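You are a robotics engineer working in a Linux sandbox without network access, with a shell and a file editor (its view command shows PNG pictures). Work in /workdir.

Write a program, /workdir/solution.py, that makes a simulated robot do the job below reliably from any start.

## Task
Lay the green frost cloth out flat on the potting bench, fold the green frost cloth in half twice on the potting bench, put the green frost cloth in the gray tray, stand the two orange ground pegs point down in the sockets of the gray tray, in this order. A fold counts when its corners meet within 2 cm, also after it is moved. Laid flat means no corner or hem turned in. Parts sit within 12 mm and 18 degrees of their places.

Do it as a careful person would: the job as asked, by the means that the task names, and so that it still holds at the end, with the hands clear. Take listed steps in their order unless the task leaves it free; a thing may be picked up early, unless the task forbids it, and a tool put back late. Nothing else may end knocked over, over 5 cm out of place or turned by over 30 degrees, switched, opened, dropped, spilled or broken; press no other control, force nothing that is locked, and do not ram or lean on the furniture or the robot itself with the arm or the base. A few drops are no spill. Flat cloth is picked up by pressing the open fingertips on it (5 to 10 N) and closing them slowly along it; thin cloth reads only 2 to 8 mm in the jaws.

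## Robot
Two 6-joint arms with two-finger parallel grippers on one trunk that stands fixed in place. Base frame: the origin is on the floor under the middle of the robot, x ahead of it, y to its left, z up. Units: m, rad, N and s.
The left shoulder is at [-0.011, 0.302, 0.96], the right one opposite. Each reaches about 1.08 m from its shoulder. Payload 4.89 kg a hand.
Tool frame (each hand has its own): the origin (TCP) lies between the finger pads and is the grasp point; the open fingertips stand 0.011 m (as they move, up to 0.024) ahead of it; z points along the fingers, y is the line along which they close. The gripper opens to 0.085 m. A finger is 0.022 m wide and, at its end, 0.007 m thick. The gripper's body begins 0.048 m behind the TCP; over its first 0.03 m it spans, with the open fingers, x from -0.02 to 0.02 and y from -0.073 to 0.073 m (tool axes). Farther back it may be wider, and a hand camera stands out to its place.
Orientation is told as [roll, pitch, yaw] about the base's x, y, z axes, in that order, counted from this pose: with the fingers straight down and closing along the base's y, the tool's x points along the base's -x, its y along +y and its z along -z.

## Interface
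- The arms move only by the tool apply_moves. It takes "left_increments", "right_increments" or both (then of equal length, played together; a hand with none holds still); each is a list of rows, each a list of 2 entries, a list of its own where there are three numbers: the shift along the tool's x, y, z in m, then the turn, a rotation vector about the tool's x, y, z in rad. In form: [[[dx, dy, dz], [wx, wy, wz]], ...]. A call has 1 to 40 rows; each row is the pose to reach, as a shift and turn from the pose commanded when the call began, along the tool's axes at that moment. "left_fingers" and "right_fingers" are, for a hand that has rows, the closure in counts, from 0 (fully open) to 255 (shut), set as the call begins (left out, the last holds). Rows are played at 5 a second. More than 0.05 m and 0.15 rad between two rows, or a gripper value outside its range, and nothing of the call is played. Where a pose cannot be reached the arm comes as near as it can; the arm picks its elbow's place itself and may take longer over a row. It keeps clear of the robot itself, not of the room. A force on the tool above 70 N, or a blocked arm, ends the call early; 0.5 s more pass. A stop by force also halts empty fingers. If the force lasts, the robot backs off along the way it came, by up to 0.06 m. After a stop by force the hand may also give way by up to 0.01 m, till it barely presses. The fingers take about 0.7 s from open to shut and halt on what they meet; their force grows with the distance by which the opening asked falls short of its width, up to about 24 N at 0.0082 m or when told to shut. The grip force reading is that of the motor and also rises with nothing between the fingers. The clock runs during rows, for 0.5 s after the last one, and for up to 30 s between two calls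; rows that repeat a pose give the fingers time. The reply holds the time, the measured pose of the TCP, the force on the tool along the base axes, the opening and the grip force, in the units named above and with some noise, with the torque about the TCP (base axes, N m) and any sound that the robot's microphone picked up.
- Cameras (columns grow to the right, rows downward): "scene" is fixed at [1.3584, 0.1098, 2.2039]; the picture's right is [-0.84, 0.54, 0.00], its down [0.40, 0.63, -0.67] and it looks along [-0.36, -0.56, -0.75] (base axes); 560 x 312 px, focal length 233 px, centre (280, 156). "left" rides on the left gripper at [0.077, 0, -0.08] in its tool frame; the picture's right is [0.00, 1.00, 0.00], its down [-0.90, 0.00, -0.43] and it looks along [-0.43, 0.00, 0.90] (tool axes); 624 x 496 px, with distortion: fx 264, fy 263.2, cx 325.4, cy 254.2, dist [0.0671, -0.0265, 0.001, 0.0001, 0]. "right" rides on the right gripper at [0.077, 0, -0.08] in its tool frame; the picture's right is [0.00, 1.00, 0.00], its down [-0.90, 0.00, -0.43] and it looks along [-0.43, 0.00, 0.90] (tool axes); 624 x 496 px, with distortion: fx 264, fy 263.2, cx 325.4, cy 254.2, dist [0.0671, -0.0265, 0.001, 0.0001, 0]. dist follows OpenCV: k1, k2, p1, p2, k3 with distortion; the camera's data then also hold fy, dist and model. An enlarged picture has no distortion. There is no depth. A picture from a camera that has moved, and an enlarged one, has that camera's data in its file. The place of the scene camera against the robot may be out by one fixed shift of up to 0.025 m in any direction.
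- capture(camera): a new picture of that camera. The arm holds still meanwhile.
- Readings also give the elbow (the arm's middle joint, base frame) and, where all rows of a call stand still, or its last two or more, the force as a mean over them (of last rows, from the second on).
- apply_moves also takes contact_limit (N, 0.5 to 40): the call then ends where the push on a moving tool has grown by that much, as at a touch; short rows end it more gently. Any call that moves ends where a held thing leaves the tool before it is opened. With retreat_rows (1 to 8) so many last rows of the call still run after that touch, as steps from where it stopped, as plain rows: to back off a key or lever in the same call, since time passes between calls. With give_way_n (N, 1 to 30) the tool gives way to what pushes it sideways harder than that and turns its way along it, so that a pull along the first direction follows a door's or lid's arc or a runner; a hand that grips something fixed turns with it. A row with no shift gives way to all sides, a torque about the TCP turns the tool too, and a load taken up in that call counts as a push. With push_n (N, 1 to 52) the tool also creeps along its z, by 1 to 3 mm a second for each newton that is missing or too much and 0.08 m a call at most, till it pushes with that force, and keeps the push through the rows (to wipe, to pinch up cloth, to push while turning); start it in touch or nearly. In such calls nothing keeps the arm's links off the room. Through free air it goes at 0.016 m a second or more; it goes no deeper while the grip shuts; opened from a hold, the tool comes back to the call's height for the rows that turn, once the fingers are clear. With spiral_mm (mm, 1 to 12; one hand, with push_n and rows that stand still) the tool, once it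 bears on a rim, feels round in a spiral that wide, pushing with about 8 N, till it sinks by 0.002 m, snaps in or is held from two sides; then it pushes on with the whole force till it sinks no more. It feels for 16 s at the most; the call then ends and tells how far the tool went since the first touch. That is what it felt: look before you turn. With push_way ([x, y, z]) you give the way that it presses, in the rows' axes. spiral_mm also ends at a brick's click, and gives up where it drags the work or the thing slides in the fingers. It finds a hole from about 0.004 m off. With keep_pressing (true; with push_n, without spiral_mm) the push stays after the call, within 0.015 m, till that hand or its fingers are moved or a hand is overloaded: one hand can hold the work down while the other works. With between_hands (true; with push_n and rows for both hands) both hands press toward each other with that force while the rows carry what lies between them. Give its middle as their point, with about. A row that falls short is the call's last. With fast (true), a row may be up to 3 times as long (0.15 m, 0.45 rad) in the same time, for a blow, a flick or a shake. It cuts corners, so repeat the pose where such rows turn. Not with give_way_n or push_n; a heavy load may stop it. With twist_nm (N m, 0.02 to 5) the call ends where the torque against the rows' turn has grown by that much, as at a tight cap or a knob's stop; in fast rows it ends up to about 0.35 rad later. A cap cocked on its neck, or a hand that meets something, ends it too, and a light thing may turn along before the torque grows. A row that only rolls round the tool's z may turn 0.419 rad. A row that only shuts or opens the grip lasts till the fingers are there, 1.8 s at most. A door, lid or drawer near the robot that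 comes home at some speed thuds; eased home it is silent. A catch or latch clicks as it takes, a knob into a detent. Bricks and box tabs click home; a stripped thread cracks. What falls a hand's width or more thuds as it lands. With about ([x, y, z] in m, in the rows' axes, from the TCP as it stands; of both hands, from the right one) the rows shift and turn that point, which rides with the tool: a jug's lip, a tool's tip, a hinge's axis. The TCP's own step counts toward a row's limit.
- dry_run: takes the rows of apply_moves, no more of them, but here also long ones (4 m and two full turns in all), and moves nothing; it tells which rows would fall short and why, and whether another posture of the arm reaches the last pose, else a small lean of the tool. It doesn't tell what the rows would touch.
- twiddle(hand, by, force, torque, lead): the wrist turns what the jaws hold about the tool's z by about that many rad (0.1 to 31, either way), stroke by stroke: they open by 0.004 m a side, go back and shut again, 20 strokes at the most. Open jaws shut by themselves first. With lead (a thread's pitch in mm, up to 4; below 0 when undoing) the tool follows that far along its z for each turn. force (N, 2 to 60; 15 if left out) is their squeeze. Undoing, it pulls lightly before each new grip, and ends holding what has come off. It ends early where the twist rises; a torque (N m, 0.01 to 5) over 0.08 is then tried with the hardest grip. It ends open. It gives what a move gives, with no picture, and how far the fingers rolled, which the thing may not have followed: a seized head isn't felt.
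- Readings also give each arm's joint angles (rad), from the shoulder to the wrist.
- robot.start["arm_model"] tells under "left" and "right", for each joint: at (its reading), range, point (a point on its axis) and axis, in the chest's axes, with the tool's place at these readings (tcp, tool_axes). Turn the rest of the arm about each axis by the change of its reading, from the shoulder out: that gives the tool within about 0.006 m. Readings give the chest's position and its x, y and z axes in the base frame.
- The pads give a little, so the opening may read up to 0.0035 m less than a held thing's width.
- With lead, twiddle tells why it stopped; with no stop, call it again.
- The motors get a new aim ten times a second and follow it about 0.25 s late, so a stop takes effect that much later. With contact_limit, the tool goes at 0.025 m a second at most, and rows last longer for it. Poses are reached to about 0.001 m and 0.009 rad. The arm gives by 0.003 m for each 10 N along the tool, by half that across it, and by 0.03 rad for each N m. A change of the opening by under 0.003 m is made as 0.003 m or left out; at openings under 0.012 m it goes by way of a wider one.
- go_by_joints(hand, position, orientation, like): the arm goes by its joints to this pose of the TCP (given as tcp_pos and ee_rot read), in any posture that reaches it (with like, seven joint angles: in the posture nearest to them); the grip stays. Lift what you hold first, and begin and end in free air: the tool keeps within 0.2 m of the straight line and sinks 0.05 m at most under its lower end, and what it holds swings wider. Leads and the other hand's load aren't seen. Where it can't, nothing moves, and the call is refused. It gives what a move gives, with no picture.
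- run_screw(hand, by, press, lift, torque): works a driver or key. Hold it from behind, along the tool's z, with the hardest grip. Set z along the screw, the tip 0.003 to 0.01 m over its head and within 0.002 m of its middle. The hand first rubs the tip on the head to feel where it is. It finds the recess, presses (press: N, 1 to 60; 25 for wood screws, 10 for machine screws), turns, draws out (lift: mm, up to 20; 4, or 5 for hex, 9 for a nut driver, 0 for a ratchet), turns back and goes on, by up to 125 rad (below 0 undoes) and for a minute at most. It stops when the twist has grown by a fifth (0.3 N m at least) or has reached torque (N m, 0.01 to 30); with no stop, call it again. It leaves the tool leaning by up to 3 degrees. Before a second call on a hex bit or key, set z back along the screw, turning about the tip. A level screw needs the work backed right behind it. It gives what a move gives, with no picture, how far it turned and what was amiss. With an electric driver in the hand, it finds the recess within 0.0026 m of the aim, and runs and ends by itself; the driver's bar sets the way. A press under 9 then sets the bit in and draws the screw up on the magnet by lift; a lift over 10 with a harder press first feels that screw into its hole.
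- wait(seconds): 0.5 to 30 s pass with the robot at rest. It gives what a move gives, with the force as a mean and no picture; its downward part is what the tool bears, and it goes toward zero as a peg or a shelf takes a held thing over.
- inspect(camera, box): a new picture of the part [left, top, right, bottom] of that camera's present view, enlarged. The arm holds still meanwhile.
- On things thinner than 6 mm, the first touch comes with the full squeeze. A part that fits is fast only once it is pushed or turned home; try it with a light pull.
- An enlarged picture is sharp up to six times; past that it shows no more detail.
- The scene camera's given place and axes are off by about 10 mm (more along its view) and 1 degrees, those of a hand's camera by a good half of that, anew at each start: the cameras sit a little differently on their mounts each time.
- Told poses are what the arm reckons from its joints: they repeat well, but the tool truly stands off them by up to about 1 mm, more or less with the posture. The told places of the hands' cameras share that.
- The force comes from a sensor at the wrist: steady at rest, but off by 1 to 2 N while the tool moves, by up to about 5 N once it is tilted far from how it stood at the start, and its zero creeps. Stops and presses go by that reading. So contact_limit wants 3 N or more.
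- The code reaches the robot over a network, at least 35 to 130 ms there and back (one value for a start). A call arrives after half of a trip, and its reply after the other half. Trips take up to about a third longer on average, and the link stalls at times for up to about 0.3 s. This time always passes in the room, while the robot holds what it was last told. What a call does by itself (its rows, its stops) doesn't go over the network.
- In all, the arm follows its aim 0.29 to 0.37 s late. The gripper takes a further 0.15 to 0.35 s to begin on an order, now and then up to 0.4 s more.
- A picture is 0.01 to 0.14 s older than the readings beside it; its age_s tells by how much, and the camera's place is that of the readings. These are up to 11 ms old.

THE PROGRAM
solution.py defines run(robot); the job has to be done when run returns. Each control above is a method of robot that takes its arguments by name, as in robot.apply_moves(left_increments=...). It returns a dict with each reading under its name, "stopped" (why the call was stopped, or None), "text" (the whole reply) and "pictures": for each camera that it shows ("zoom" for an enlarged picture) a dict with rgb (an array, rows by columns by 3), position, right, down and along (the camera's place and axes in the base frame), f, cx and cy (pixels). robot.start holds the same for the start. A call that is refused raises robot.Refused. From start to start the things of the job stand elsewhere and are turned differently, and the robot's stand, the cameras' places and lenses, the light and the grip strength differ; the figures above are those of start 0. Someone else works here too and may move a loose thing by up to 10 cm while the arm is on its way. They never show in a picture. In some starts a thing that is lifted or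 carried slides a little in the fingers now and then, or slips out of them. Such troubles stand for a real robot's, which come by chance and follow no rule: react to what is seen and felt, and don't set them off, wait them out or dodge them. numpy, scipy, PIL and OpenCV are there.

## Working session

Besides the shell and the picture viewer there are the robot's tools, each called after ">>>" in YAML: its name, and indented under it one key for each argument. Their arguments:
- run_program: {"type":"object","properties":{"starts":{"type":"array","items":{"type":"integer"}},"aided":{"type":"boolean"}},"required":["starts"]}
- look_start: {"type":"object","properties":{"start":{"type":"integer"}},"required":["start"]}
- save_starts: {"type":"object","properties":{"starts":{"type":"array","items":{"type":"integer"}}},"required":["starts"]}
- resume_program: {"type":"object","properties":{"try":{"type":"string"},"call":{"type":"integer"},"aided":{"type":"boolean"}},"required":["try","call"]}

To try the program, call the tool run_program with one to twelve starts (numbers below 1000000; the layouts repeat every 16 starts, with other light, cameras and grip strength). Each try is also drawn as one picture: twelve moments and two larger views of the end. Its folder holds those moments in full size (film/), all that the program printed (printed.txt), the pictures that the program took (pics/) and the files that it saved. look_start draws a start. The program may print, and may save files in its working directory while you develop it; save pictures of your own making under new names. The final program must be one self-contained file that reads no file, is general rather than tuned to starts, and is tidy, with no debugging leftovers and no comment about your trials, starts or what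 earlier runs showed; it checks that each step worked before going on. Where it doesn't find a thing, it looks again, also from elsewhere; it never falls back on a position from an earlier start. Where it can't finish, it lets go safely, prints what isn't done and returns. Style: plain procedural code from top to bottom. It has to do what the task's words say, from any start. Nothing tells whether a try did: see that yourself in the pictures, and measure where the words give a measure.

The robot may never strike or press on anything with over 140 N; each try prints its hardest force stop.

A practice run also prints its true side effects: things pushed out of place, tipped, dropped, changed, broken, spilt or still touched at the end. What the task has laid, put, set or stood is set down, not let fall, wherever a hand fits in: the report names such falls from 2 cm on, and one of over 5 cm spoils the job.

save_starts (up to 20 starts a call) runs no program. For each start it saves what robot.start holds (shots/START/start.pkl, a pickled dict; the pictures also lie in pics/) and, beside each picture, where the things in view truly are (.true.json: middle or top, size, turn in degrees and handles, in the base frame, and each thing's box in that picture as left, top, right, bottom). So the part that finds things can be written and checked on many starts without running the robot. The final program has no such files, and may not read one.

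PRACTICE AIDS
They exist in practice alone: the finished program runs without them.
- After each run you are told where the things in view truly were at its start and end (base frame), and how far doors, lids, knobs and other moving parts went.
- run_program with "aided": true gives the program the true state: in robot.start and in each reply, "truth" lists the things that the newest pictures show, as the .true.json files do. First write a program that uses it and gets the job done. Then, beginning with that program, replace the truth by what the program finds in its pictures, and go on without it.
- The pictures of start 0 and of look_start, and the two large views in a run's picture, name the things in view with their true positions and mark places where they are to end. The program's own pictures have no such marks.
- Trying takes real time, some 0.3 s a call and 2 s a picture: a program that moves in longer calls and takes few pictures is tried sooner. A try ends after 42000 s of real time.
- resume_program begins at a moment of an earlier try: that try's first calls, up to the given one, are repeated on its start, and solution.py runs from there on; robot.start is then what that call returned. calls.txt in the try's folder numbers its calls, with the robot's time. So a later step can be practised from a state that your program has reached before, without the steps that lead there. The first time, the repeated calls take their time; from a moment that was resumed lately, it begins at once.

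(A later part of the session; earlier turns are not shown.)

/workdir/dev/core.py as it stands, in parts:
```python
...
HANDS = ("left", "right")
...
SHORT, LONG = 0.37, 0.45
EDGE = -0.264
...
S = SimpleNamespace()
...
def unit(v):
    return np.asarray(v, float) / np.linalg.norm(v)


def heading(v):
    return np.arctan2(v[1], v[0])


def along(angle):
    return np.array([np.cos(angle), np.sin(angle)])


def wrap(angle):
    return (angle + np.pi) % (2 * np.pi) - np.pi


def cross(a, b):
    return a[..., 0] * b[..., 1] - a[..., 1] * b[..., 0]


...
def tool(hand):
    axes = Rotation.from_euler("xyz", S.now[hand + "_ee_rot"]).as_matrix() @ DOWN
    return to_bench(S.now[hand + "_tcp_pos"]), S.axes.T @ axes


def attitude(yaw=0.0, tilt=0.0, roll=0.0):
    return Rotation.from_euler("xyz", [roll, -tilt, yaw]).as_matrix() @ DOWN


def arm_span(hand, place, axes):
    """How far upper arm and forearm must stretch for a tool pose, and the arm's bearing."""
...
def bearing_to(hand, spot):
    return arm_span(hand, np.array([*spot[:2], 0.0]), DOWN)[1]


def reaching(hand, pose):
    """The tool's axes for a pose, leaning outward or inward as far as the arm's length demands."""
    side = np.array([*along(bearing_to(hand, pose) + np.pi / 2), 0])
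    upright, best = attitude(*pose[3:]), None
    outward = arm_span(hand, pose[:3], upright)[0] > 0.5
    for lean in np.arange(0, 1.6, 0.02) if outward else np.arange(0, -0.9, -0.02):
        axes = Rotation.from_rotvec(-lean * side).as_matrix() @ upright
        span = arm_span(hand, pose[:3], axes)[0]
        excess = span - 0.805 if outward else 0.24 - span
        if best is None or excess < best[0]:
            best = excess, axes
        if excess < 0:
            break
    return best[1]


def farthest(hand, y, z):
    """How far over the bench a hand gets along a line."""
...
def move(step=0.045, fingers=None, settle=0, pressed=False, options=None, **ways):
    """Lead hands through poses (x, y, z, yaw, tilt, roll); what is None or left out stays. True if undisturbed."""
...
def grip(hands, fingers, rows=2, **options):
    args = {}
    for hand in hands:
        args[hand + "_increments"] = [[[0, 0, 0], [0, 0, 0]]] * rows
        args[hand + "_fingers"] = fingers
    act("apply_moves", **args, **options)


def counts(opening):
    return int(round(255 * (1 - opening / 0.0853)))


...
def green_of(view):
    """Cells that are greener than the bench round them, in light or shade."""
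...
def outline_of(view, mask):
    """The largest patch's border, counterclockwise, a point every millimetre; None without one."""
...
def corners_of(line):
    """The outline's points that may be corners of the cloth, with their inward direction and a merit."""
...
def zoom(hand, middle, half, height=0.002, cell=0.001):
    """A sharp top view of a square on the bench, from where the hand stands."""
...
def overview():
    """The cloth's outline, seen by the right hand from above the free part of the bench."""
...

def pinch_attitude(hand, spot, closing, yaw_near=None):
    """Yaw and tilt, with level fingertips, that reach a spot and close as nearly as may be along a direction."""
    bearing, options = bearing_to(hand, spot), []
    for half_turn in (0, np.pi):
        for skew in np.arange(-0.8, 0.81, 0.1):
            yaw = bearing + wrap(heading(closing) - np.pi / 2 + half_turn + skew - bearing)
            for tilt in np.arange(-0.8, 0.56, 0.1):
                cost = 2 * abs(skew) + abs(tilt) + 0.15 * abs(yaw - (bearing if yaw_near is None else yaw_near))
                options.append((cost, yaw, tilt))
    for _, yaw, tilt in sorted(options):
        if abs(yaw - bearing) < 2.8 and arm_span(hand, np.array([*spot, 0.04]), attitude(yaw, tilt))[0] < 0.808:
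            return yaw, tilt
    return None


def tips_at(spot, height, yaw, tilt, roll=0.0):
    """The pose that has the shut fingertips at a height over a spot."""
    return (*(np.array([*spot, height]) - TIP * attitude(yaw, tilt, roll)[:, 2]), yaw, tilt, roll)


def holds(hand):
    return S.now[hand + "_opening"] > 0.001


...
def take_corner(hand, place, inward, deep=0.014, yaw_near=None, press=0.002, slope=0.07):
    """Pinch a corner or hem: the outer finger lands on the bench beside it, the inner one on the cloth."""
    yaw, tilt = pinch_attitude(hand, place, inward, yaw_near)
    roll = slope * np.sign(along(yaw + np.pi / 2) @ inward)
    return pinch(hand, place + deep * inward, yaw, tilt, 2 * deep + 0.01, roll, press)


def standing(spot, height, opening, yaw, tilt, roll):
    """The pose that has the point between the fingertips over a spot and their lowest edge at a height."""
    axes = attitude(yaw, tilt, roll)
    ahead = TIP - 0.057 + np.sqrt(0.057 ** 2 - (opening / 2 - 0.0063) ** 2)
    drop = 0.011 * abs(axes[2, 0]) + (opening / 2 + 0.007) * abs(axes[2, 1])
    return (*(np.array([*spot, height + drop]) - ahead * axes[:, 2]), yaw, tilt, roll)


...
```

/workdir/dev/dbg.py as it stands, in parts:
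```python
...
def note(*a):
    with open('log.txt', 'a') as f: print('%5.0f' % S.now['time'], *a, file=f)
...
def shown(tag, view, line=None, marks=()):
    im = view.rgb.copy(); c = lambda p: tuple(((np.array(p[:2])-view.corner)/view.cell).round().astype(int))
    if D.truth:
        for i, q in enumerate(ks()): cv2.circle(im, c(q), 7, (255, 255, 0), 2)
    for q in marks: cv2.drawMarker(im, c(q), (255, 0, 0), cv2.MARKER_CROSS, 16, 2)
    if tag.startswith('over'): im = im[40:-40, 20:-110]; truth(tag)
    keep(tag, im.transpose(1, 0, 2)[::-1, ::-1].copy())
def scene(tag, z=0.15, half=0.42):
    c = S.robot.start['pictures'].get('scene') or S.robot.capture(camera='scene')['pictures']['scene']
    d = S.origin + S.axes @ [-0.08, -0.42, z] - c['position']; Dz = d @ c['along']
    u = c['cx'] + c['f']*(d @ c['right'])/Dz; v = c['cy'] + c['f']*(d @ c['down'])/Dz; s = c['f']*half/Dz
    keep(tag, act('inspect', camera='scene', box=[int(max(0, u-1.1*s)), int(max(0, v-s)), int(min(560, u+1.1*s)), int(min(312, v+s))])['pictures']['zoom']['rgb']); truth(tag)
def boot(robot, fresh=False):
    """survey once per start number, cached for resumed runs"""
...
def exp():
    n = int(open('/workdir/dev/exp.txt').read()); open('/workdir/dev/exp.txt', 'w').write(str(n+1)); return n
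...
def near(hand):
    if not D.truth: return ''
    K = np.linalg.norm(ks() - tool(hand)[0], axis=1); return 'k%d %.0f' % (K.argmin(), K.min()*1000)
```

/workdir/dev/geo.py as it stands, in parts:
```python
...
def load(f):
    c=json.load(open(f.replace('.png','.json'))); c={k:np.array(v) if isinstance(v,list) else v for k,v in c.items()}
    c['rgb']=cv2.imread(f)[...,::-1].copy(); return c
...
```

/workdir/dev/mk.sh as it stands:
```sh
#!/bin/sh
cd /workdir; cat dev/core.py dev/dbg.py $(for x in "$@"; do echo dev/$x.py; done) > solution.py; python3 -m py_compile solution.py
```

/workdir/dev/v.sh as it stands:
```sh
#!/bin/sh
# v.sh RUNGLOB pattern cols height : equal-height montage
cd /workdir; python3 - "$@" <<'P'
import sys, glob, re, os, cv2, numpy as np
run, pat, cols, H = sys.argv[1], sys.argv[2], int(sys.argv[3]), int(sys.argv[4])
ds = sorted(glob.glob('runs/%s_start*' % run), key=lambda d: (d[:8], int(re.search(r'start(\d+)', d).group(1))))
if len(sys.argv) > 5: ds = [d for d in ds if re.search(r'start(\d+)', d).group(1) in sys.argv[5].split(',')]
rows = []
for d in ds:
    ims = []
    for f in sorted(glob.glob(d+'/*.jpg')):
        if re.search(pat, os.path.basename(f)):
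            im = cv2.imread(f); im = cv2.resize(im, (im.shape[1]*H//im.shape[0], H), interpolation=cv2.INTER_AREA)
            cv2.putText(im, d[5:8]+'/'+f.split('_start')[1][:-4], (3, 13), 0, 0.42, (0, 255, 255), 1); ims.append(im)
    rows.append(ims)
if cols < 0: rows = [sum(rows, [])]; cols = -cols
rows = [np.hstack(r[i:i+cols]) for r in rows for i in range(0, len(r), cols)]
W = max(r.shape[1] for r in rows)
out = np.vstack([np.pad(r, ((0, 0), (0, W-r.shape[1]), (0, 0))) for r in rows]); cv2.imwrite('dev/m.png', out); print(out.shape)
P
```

View /workdir/dev/m.png

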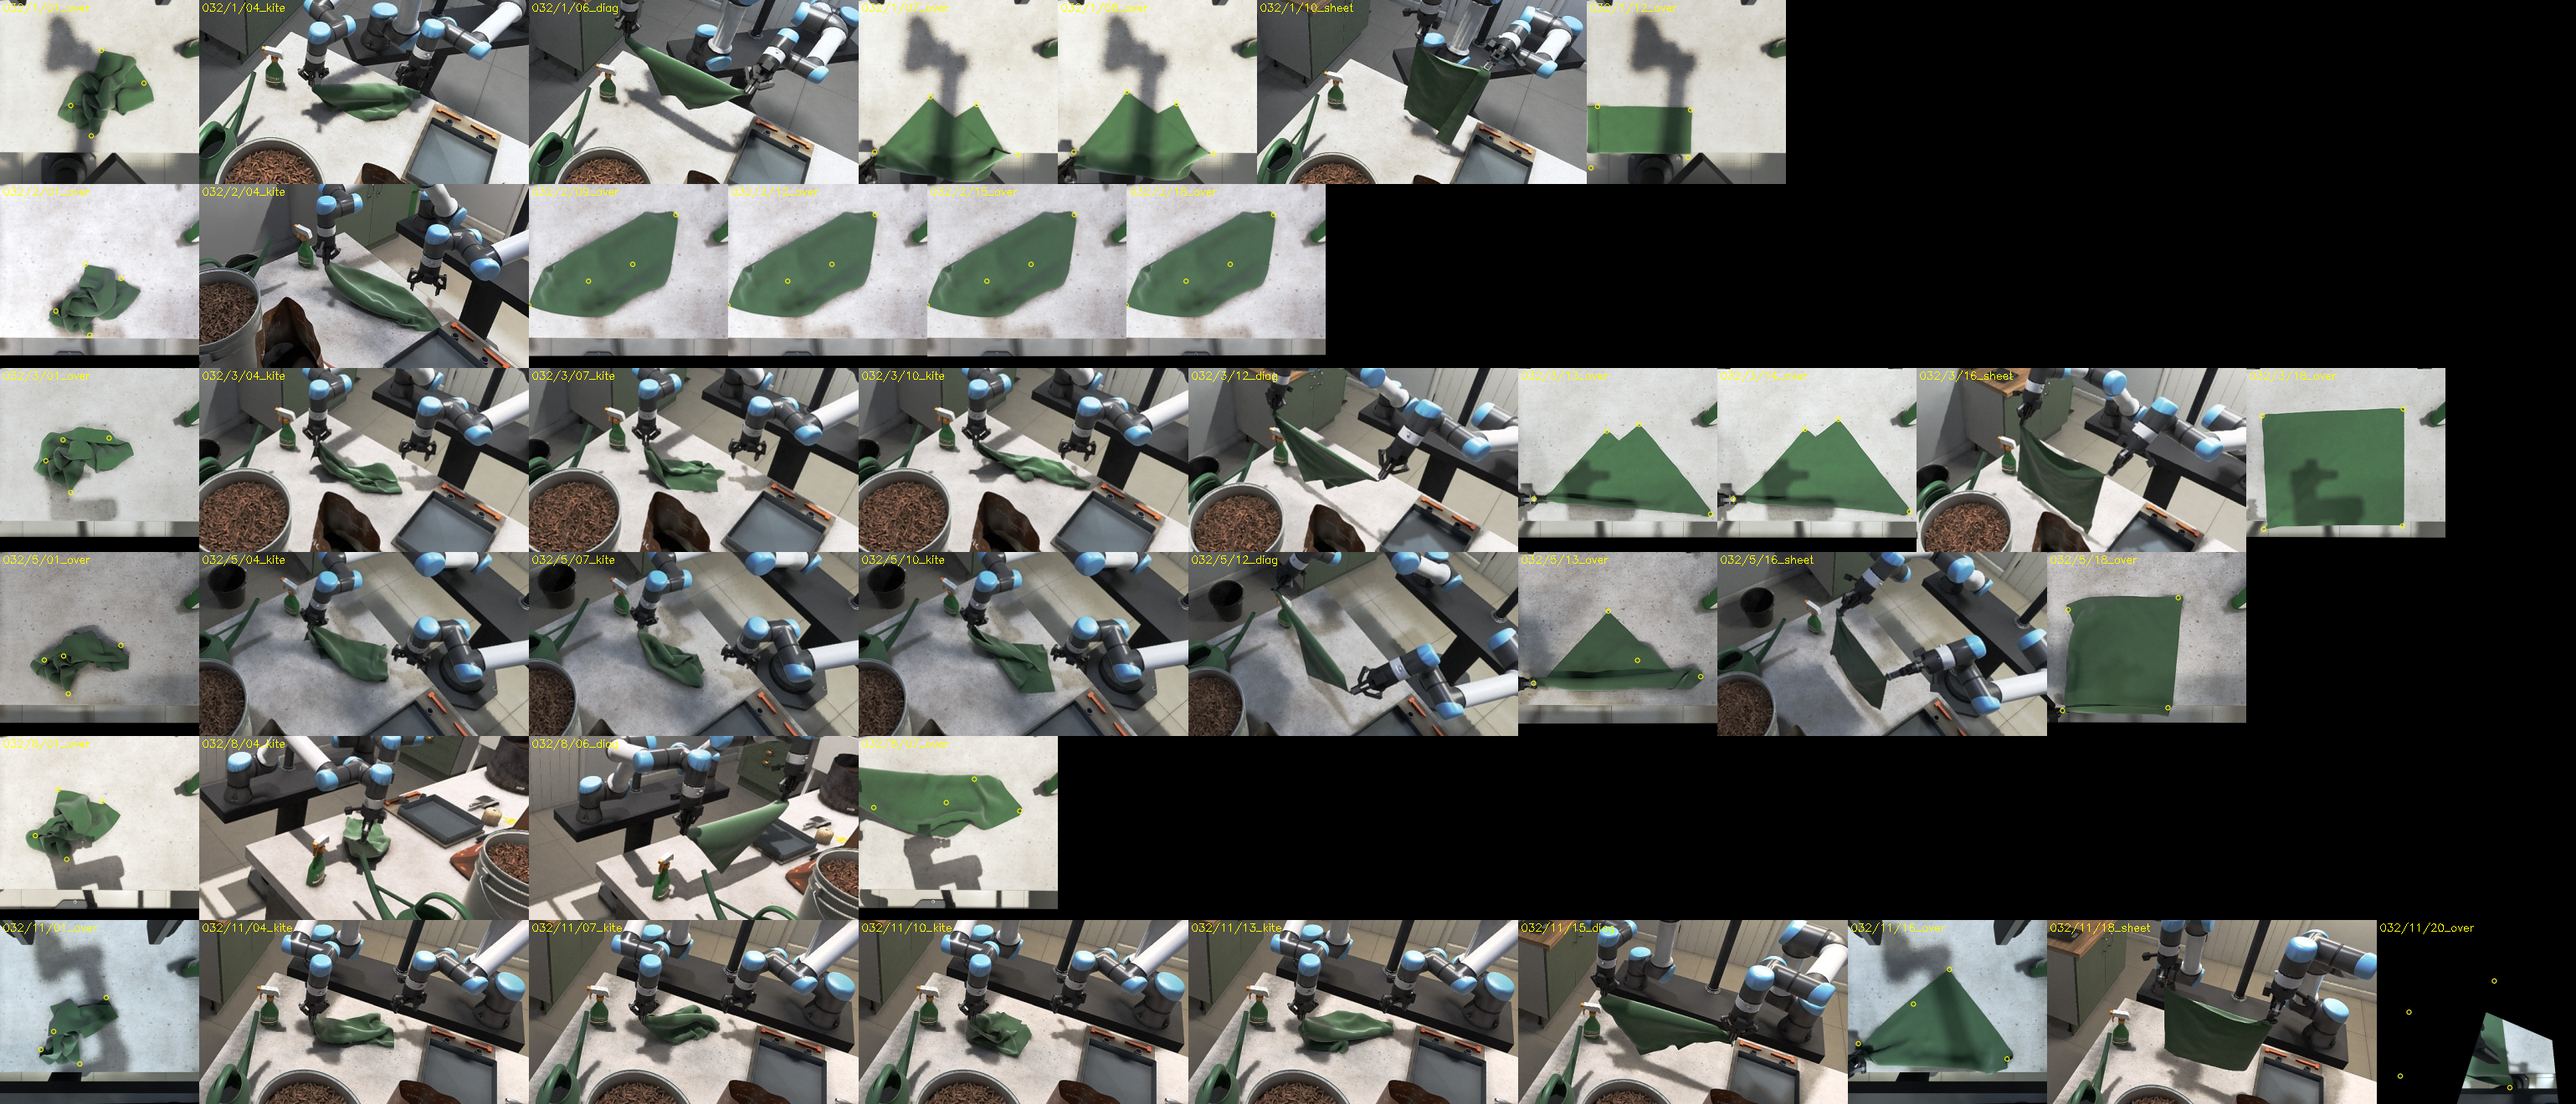

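```bash
cd /workdir
dev/v.sh 032 'close' -12 170 1,3,5,8,11
```

```text
(510, 2040, 3)
```

View /workdir/dev/m.png

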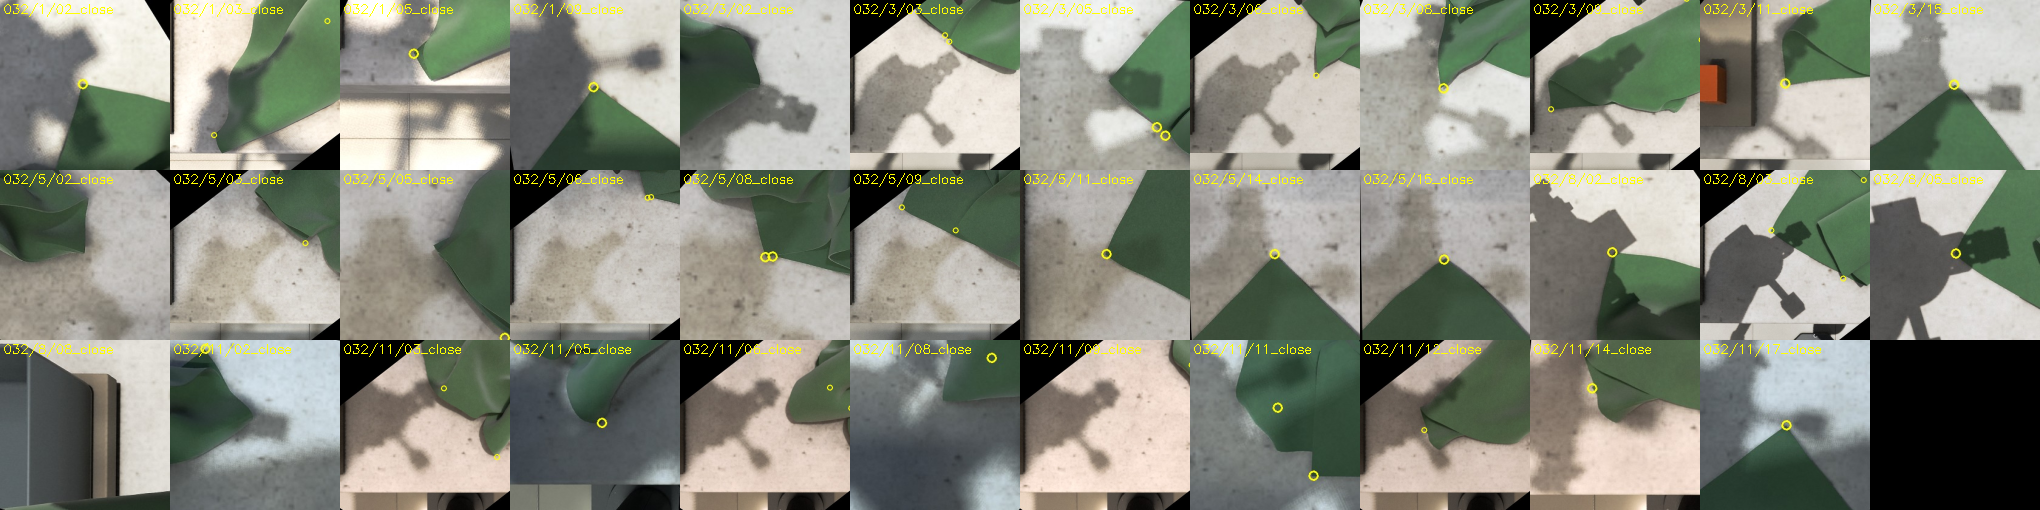

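```bash
cd /workdir; grep -n -i -E "reach|short|near the" runs/032_start1/calls.txt | head -5 | cut -c1-400; head -c 600 runs/032_start1/calls.txt; echo; grep -h SHORT runs/032_start1/log.txt runs/032_start11/log.txt | cut -c100-700; python3 - <<'E'
import pickle, numpy as np
np.set_printoptions(suppress=True, precision=3)
s = pickle.load(open('/workdir/shots/0/start.pkl','rb'))
print(s['arm_model']['right'])
E
```

```text
1 2.4 s apply_moves
2 2.5 s capture
3 6.7 s apply_moves
4 8.9 s apply_moves
5 10.8 s apply_moves
6 13.5 s apply_moves
7 13.6 s capture
8 13.7 s capture
9 16.6 s apply_moves
10 16.7 s capture
11 16.8 s capture
12 19.3 s apply_moves
13 19.4 s capture
14 19.5 s capture
15 22.2 s apply_moves
16 22.3 s capture
17 22.4 s capture
18 25.1 s apply_moves
19 25.2 s capture
20 25.3 s capture
21 28.8 s apply_moves
22 28.9 s inspect
23 31.2 s apply_moves
24 33.0 s apply_moves
25 33.1 s inspect
26 36.1 s apply_moves
27 36.2 s inspect
28 38.1 s apply_moves
29 39.8 s apply_moves
30 40.7 s apply_moves
31 42.6 s
ight': (array([-0.27, -0.47,  0.31]), array([-0.3, None, 0.045], dtype=object))} ['right hand out of reach, approached as far as the arm can: row 14 (row 14: the arm would meet the other arm; short by 0.01 m and 0.0 rad)']
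00002)], dtype=object))} ["right hand out of reach, approached as far as the arm can: row 3 (row 3: the arm would meet the robot's body; short by 0.003 m and 0.017 rad)"]
,  0.        , -0.32960329,  0.        ]))} ["right hand out of reach, approached as far as the arm can: row 1 (row 1: the arm would meet the robot's body; short by 0.021 m and 0.122 rad)"]
{'at': [-0.63774, -0.15184, 0.0, 1.71985, 1.56923, 1.5701, -0.63652], 'range': [[-2.96706, 2.96706], [-1.65806, 1.95477], [0.0, 0.0], [0.03491, 2.86234], [-1.15192, 4.76475], [-2.96706, 2.96706], [-3.05433, 3.05433]], 'point': [[0.06, -0.42, 0.0], [0.1422, -0.3091, 0.0], [0.1422, -0.3091, 0.0], [0.0125, -0.3761, 0.4201], [0.3275, -0.6095, 0.4212], [0.4031, -0.5075, 0.4212], [0.4836, -0.567, 0.3213]], 'axis': [[0.0, 0.0, 1.0], [0.5954, 0.8035, 0.0], [0.0, 0.0, 0.0], [0.5954, 0.8035, 0.0], [-0.5954, -0.8035, 0.0], [-0.8035, 0.5954, -0.0012], [0.0014, -0.0001, -1.0]], 'slides': [False, False, False, False, False, False, False], 'tcp': [0.4838, -0.567, 0.1793], 'tool_axes': [[-1.0, 0.0012, -0.0014], [0.0012, 1.0, -0.0001], [0.0014, -0.0001, -1.0]]}
```

```bash
cd /workdir; cat > dev/x9.py <<'E'
def outline_corners(line):
    return {k: line[np.argmax(line @ np.array(d))] for k, d in dict(nl=(-1, 1), nr=(-1, -1), fl=(1, 1), fr=(1, -1)).items()}
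def swivel(mid, r, a0, a1, y0, shift=(0, 0)):
    at = lambda s, z: standing(mid + s*np.array(shift) + r*along(a0+(a1-a0)*s), z, 0.085, y0+(a1-a0)*s, 0, 0)
    move(right=[at(0, 0.08), at(0, 0.02)], fingers=0); f = np.array(S.now['right_force'])
    move(right=[at(0, -0.0015)], step=0.012, settle=1); note('F', (S.now['right_force']-f).round(1))
    move(right=[at(s, -0.0015) for s in np.linspace(0, 1, 13)[1:]], step=0.02, pressed=True); note('F', (S.now['right_force']-f).round(1))
    move(right=[at(1, 0.1)])
def run(robot):
    boot(robot); e = exp(); note('exp', e)
    C = outline_corners(overview()); mid = sum(C.values())/4
    swivel(mid, 0.0, 0, np.pi/2, -np.pi/4, (0.03, -0.03)); line = overview(); scene('a', 0.0, 0.35)
    mid = line.mean(0)
    swivel(mid, 0.16, np.pi/2, 0, np.pi/2); overview(); scene('b', 0.0, 0.35)
E
echo 0 > dev/exp.txt; dev/mk.sh x9; tail -1 runs/031_start7/calls.txt
```

```text
106 191.6 s inspect
```

>>> resume_program:
  try: "031_start7"
  call: 106
  aided: true

```text
start 7: the program ran to its end; ended at 222 s after 18 calls; force stops 0; side effects: none; picture: runs/033_start7/film.png
truly, at the start (base frame, m): green frost cloth middle [0.577, -0.203, 0.823], its own corners [[0.554, -0.091, 0.801], [0.471, -0.19, 0.806], [0.66, -0.313, 0.801], [0.695, -0.164, 0.801]], 23% lying open; gray tray top [0.714, 0.2, 0.817], turned -90.0 degrees; orange ground peg middle [0.487, 0.268, 0.82], turned 180.0 degrees; orange ground peg middle [0.487, 0.132, 0.82], turned 0.0 degrees; frost kit board middle [0.662, 0.2, 0.806], turned -90.0 degrees; gray tray middle [0.701, 0.2, 0.838], turned -90.0 degrees; small spray bottle middle [0.77, -0.585, 0.912], turned 110.0 degrees
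truly, at the end (base frame, m): green frost cloth middle [0.737, -0.255, 0.81], its own corners [[0.676, -0.031, 0.803], [0.889, -0.314, 0.813], [0.856, -0.402, 0.802], [0.578, -0.412, 0.809]], 52% lying open; gray tray top [0.714, 0.2, 0.817], turned -90.0 degrees; orange ground peg middle [0.487, 0.268, 0.82], turned 180.0 degrees; orange ground peg middle [0.487, 0.132, 0.82], turned 0.0 degrees; frost kit board middle [0.662, 0.2, 0.806], turned -90.0 degrees; gray tray middle [0.701, 0.2, 0.838], turned -90.0 degrees
truly, parts that move: small spray bottle trigger turns from 0 (shut) to 20 (open) degrees: -0 at the start, -0 to -0 on the way, -0 at the end
```

```bash
cd /workdir; cat runs/033_start7/log.txt; dev/v.sh 033 . 5 300
```

```text
  192 exp 0
  193 over open 1.0 [[-233,-189,9],[134,-175,1],[146,-628,2],[-228,-638,9]]
  197 F [-0.5  0.9  6.4]
  203 F [-2.   1.5  7.4]
  207 over open 0.58 [[-240,-357,10],[53,-215,1],[144,-587,2],[-133,-610,9]]
  207 a open 0.58 [[-240,-357,10],[53,-215,1],[144,-587,2],[-133,-610,9]]
  212 F [-1.  -1.   6.2]
  218 F [-1.1  2.4  4.9]
  222 over open 0.52 [[-35,-231,3],[178,-515,13],[144,-603,2],[-134,-612,9]]
  222 b open 0.52 [[-35,-231,3],[178,-515,13],[144,-603,2],[-134,-612,9]]
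(300, 2051, 3)
```

View /workdir/dev/m.png

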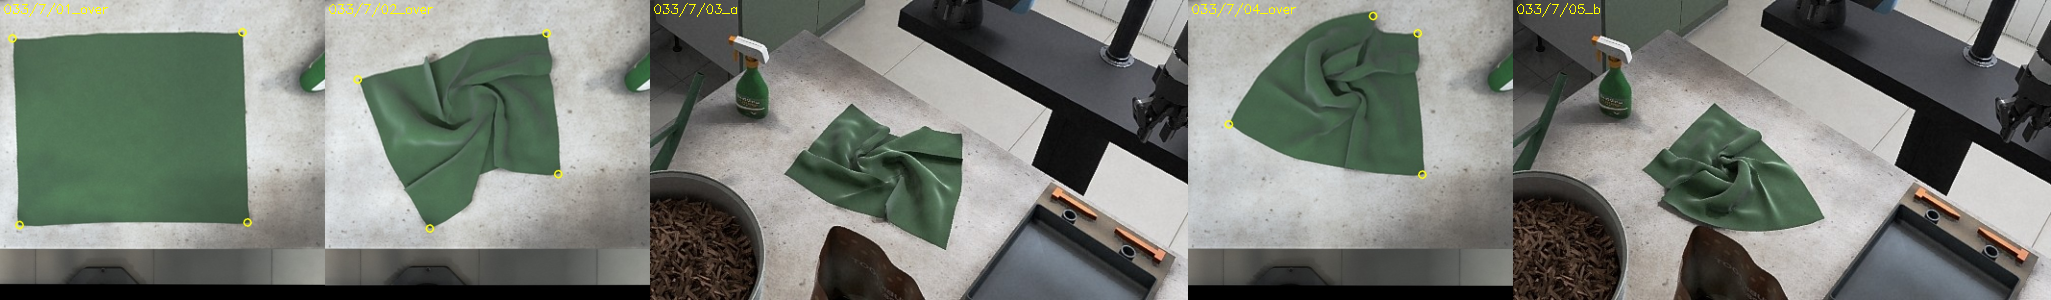

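```bash
cd /workdir
python3 - <<'E'
s = open('dev/core.py').read()
s = s.replace("excess = span - 0.805 if outward else 0.24 - span", "excess = span - 0.805 if outward else 0.2 - span")
old = s[s.index("def pinch_attitude("):s.index("def tips_at(")]
new = '''def roomy(spot, yaw, tilt):
    """Whether the hand's camera stays clear of the bench, the kit and the things beyond the free part."""
    x, y, z = np.array([*spot, 0]) + attitude(yaw, tilt) @ [0.1, 0, -0.104]
    return z > (0.1 if y > -0.16 else 0.06) and not (x > -0.04 and y < -0.7) and not (x > 0.15 and y > -0.25)


def pinch_attitude(hand, spot, closing, yaw_near=None):
    """Yaw and tilt, with level fingertips, that reach a spot and close as nearly as may be along a direction."""
    bearing, options = bearing_to(hand, spot), []
    for half_turn in (0, np.pi):
        for skew in np.arange(-8, 9) / 10:
            yaw = bearing + wrap(heading(closing) - np.pi / 2 + half_turn + skew - bearing)
            for tilt in np.arange(-8, 4) / 10:
                cost = 2 * abs(skew) + abs(tilt) + 0.15 * abs(yaw - (bearing if yaw_near is None else yaw_near))
                options.append((cost, yaw, tilt))
    for _, yaw, tilt in sorted(options):
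        if (abs(yaw - bearing) < 2.8 and roomy(spot, yaw, tilt)
                and arm_span(hand, np.array([*spot, 0.04]), attitude(yaw, tilt))[0] < 0.808):
            return yaw, tilt
    return None


'''
s = s.replace(old, new)
open('dev/core.py', 'w').write(s)
E
cat > dev/flat.py <<'E'


# ------------------------------------------------------------- laying flat

ANCHOR = np.array([-0.235, -0.185])
DRAG = unit([0.61, -0.79])
PARKED = (-0.25, 0.16, 0.3, 0.0, 0.0, 0.0)
ACROSS = np.array([0.0, 1.0])


def turned(hand, wanted, offset):
    """The yaw nearest to the wanted one that is whole half turns from an offset, within the wrist's range."""
    options = offset + np.pi * np.arange(-3, 4)
    options = options[np.abs(options - bearing_to(hand, S.aim[hand])) < 2.7]
    return options[np.argmin(np.abs(options - wanted))]


def hover(hand, spot, yaw, tilt, half=0.07, height=0.125):
    """The cloth's outline round a spot, from close above it."""
    above = (*(np.array([*spot, 0.0]) - height * attitude(yaw, tilt)[:, 2]), yaw, tilt, 0.0)
    move(**{hand: [(None, None, max(S.aim[hand][2], 0.12)), above]}, fingers=0, settle=1)
    view = zoom(hand, spot, half, cell=half / 140)
    line = outline_of(view, green_of(view))
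    shown('close', view, line)
    inside = cv2.erode(view.shown.astype(np.uint8), np.ones((21, 21)), borderValue=0)
    return [c for c in (corners_of(line) if line is not None else [])
            if inside[tuple(np.clip((c.place - view.corner) / view.cell, 0, 279).astype(int)[::-1])]]


def corner_again(hand, corner, yaw_near=None):
    """A corner as it shows from close by; None if it is no longer there."""
    stance = pinch_attitude(hand, corner.place, corner.inward, yaw_near)
    near_by = [c for c in (hover(hand, corner.place, *stance) if stance else [])
               if np.linalg.norm(c.place - corner.place) < 0.035 and c.inward @ corner.inward > 0.5
               and pinch_attitude(hand, c.place + 0.02 * c.inward, c.inward, yaw_near)]
    return max(near_by, key=lambda c: c.merit, default=None)


def pick_corner(hand, corner, yaw_near=None):
    """Look at a corner from close by and pinch it, a little deeper if the first pinch is empty."""
    for deep in (0.015, 0.021):
        corner = corner_again(hand, corner, yaw_near)
        if corner is None:
            return False
        if take_corner(hand, corner.place, corner.inward, deep, yaw_near):
            return True
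    return False


def press_on(hand, start, end, closing, opening=0.0):
    """Set the fingertips on the cloth, in an attitude that will also serve at the end of a slide."""
    farther = max(start, end, key=lambda p: np.linalg.norm(p - S.shoulder[hand][:2]))
    stance = pinch_attitude(hand, farther, closing, S.aim[hand][3])
    if stance:
        move(**{hand: [(None, None, max(S.aim[hand][2], 0.1))] + [standing(start, z, opening, *stance, 0.0) for z in (0.07, 0.015)]},
             fingers=counts(opening))
        move(**{hand: [standing(start, -0.001, opening, *stance, 0.0)]}, step=0.012, options={"contact_limit": 5})
    return stance is not None


def draw(hand, shift):
    """Slide the pressed fingertips, and with them the cloth's top layer, and lift them."""
    move(**{hand: [(*(S.aim[hand][:2] + shift),)]}, step=0.025, pressed=True)
    move(**{hand: [(None, None, S.aim[hand][2] + 0.08)]})


def slide(hand, start, shift, closing=ACROSS, opening=0.0):
    if press_on(hand, start, start + shift, closing, opening):
        draw(hand, shift)


def let_go(*hands):
    grip(hands, 0, rows=3)
    move(**{h: [(None, None, S.aim[h][2] + 0.1)] for h in hands})


def park_left():
    move(left=[(None, None, max(S.aim["left"][2], 0.2)), PARKED], fingers=0)


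def trail_out(length):
    """Hang the cloth from the right hand and trail it over the bench, its lowest corner near the left hand."""
    move(right=[(None, None, 0.32, None, 0, 0), (ANCHOR[0] + 0.06, -0.3, length + 0.04, heading(DRAG) + np.pi / 2)])
    move(right=[(*ANCHOR,)], step=0.025, settle=3)
    move(right=[(*(ANCHOR + (length - 0.1) * DRAG), 0.23)], step=0.035)


def take_tail():
    """With the cloth in the right hand, get its lowest corner into the left."""
    length = 0.58
    for _ in range(3):
        trail_out(length)
        if not holds("right"):
            return False
        corners = hover("left", ANCHOR + 0.08 * DRAG, *pinch_attitude("left", ANCHOR, DRAG, 0.0), half=0.16, height=0.22)
        corners = [c for c in corners if c.inward @ DRAG > 0]
        tail = min(corners, key=lambda c: c.place @ DRAG - 0.012 * max(c.merit, -3), default=None)
        beyond = (tail.place - ANCHOR) @ DRAG if tail else 0.2
        note('tail %.3f' % beyond, tail and (tail.place.round(3), round(tail.merit, 1)), near('right'))
        if tail and (tail.place[1] > -0.19 or tail.place[0] < EDGE + 0.025):
            shift = min(max((-0.2 - tail.place[1]) / DRAG[1], (EDGE + 0.035 - tail.place[0]) / DRAG[0]), 0.08) * DRAG
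            move(right=[(*(S.aim["right"][:2] + shift),)], step=0.025)
            tail.place = tail.place + shift
        if tail and tail.place[1] > -0.3 and pick_corner("left", tail, 0.0):
            return True
        length = max(0.35, length - max(0.0, beyond - 0.06))
        park_left()
    return False


def hang_and_lay(closing):
    """Stretch the cloth between the hands and lay it down toward the robot; tells the hands' distance, or None."""
    gap = S.aim["right"][:3] - S.aim["left"][:3]
    span, turn = np.linalg.norm(gap) - 0.03, wrap(-np.pi / 2 - heading(gap))
    yaws = {h: turned(h, S.aim[h][3] + turn, closing) for h in HANDS}
    height = 0.36 if closing == 0 else 0.5 if span < 0.37 else 0.42
    side = -0.24 if height == 0.5 else -0.2
    x = min(0.0 if closing == 0 else 0.14, farthest("left", side, height))
    inward = 0.03 * unit(gap[:2])
    move(left=[(*(S.aim["left"][:2] + inward), 0.22, None, 0, 0), (x, side, height, yaws["left"])],
         right=[(*(S.aim["right"][:2] - inward), 0.26, None, 0, 0), (x, side - span, height, yaws["right"])], settle=1)
    slack = move(right=[(None, side - 0.62)], step=0.005, options={"contact_limit": 3})
    span = np.linalg.norm(tool("left")[0] - tool("right")[0])
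    held = all(holds(h) for h in HANDS) and not slack
    note('span %.3f' % span, held, [(S.now[h + '_opening'], near(h), round(np.degrees(yaws[h]))) for h in HANDS])
    scene('hang', 0.2, 0.42)
    depth = 0.28 if span > 0.49 else 0.35 if span > 0.385 else 0.43
    y = side - span + 0.012
    x = min(x, 0.0) if y < -0.67 else x
    end = max(x - depth - 0.02, -0.3, S.shoulder["right"][0] + 0.21)
    way = [(x, height), (x - 0.02, min(height, depth + 0.005)), (end, max(0.045, depth - (x - end) + 0.06)), (end, 0.045)]
    move(left=[(a, side, b) for a, b in way], right=[(a, y, b) for a, b in way], step=0.035, settle=1)
    return span if held else None


def usable(corner):
    x, y = corner.place
    return x > EDGE + 0.012 and y < -0.165 and y > -0.75 and pinch_attitude("right", corner.place, corner.inward)


def upper_tip(line):
    """Of the corners that trail behind a cloth laid doubled, the one that belongs to the upper layer."""
    tips = [c for c in corners_of(line) if c.inward[0] < -0.3 and c.place[0] > S.aim["left"][0] + 0.1 and usable(c)]
    tips = sorted(tips, key=lambda c: -c.merit - 30 * c.place[0])[:2]
    note('tips', [(c.place.round(3), round(c.merit, 1)) for c in tips])
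    if len(tips) < 2 or np.linalg.norm(tips[0].place - tips[1].place) > 0.2 or tips[1].merit < -2.5:
        return tips[0] if tips else None
    slide("right", (tips[0].place + tips[1].place) / 2 - [np.abs(tips[0].place - tips[1].place)[1] / 2 + 0.03, 0], np.array([0.03, 0]))
    after = corners_of(overview())
    moved = [min(after, key=lambda c: np.linalg.norm(c.place - tip.place - [0.01, 0])) for tip in tips]
    note('moved', [(a.place - b.place).round(3) for a, b in zip(moved, tips)])
    return moved[int(np.argmax([a.place[0] - b.place[0] for a, b in zip(moved, tips)]))]


def open_from(corner):
    """Open the cloth from one corner: by its diagonal first, then by a hem."""
    if pick_corner("right", corner) and take_tail():
        span = hang_and_lay(0.0)
        for _ in range(2):
            let_go("right")
            tip = upper_tip(overview()) if span and holds("left") else None
            if tip is None or not pick_corner("right", tip, 2.3):
                break
            span = hang_and_lay(np.pi / 2)
            if span is None or span < 0.49:
                break
    elif holds("right"):
        move(right=[(*(S.aim["right"][:2] + 0.05 * DRAG), 0.06)])


def whole_hems(line):
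    """Hems that lie straight between two sound corners, as (corner for the left hand, corner for the right)."""
    corners = [c for c in corners_of(line) if c.merit > -1.2 and c.place[0] > EDGE + 0.012]
    hems = []
    for a, b in zip(corners, corners[1:] + corners[:1]):
        length = np.linalg.norm(b.place - a.place)
        between = np.roll(line, -a.index, 0)[:(b.index - a.index) % len(line)]
        if (min(abs(length - SHORT), abs(length - LONG)) < 0.022
                and np.abs(cross(between - a.place, unit(b.place - a.place))).max() < 0.025):
            hems.append(sorted((a, b), key=lambda c: c.place[0] - c.place[1]))
    return hems


def open_by(hem):
    """Hang the cloth by one whole hem and lay it down anew."""
    turn = wrap(-np.pi / 2 - heading(hem[1].place - hem[0].place))
    if pick_corner("left", hem[0], -np.pi / 2 - turn) and pick_corner("right", hem[1], np.pi / 2 - turn):
        hang_and_lay(np.pi / 2)


def area_of(line):
    return cross(line, np.roll(line, -1, 0)).sum() / 2


def lies_flat(line):
    return len(whole_hems(line)) == 4 and area_of(line) > 0.96 * SHORT * LONG


def lay_flat():
    tried, pulled = [], 0
    for _ in range(16):
        line = overview()
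        hems = whole_hems(line)
        note('area %.3f' % (area_of(line) / SHORT / LONG), 'hems', len(hems), [(c.place.round(3).tolist(), round(float(c.merit), 1)) for c in corners_of(line) if c.merit > -3])
        if lies_flat(line):
            return line
        if S.now['time'] - D.t0 > 290: return
        far = [h for h in hems if h[0].inward[0] < -0.4 and h[1].inward[0] < -0.4]
        if far and line[:, 0].min() < EDGE + 0.008 and pulled < 2:
            left, right = (c.place for c in far[0])
            depth = SHORT + LONG - np.linalg.norm(left - right)
            middle = (left + right) / 2
            slide("right", middle - [0.03, 0], np.array([max(0.03, EDGE + 0.03 + depth - middle[0]), -0.43 - middle[1]]), opening=0.085)
            pulled += 1
            continue
        pulled = 0
        hems = [h for h in hems if h[0].place[1] > -0.33 and pinch_attitude("left", h[0].place, h[0].inward) and usable(h[1])
                and all(np.linalg.norm(h[0].place - p) > 0.01 for p in tried[-1:])]
        if hems:
            hem = max(hems, key=lambda h: min(c.merit for c in h) + 10 * np.linalg.norm(h[0].place - h[1].place))
            tried.append(hem[0].place)
            open_by(hem)
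        else:
            corner = max(filter(usable, corners_of(line)),
                         key=lambda c: c.merit - 3 * sum(np.linalg.norm(c.place - p) < 0.015 for p in tried))
            tried.append(corner.place)
            open_from(corner)
        let_go(*HANDS)
        park_left()
E
cat > dev/x10.py <<'E'
def run(robot):
    boot(robot); D.t0 = S.now['time']; park_left(); lay_flat()
E
dev/mk.sh flat x10
```

```text
(no output)
```

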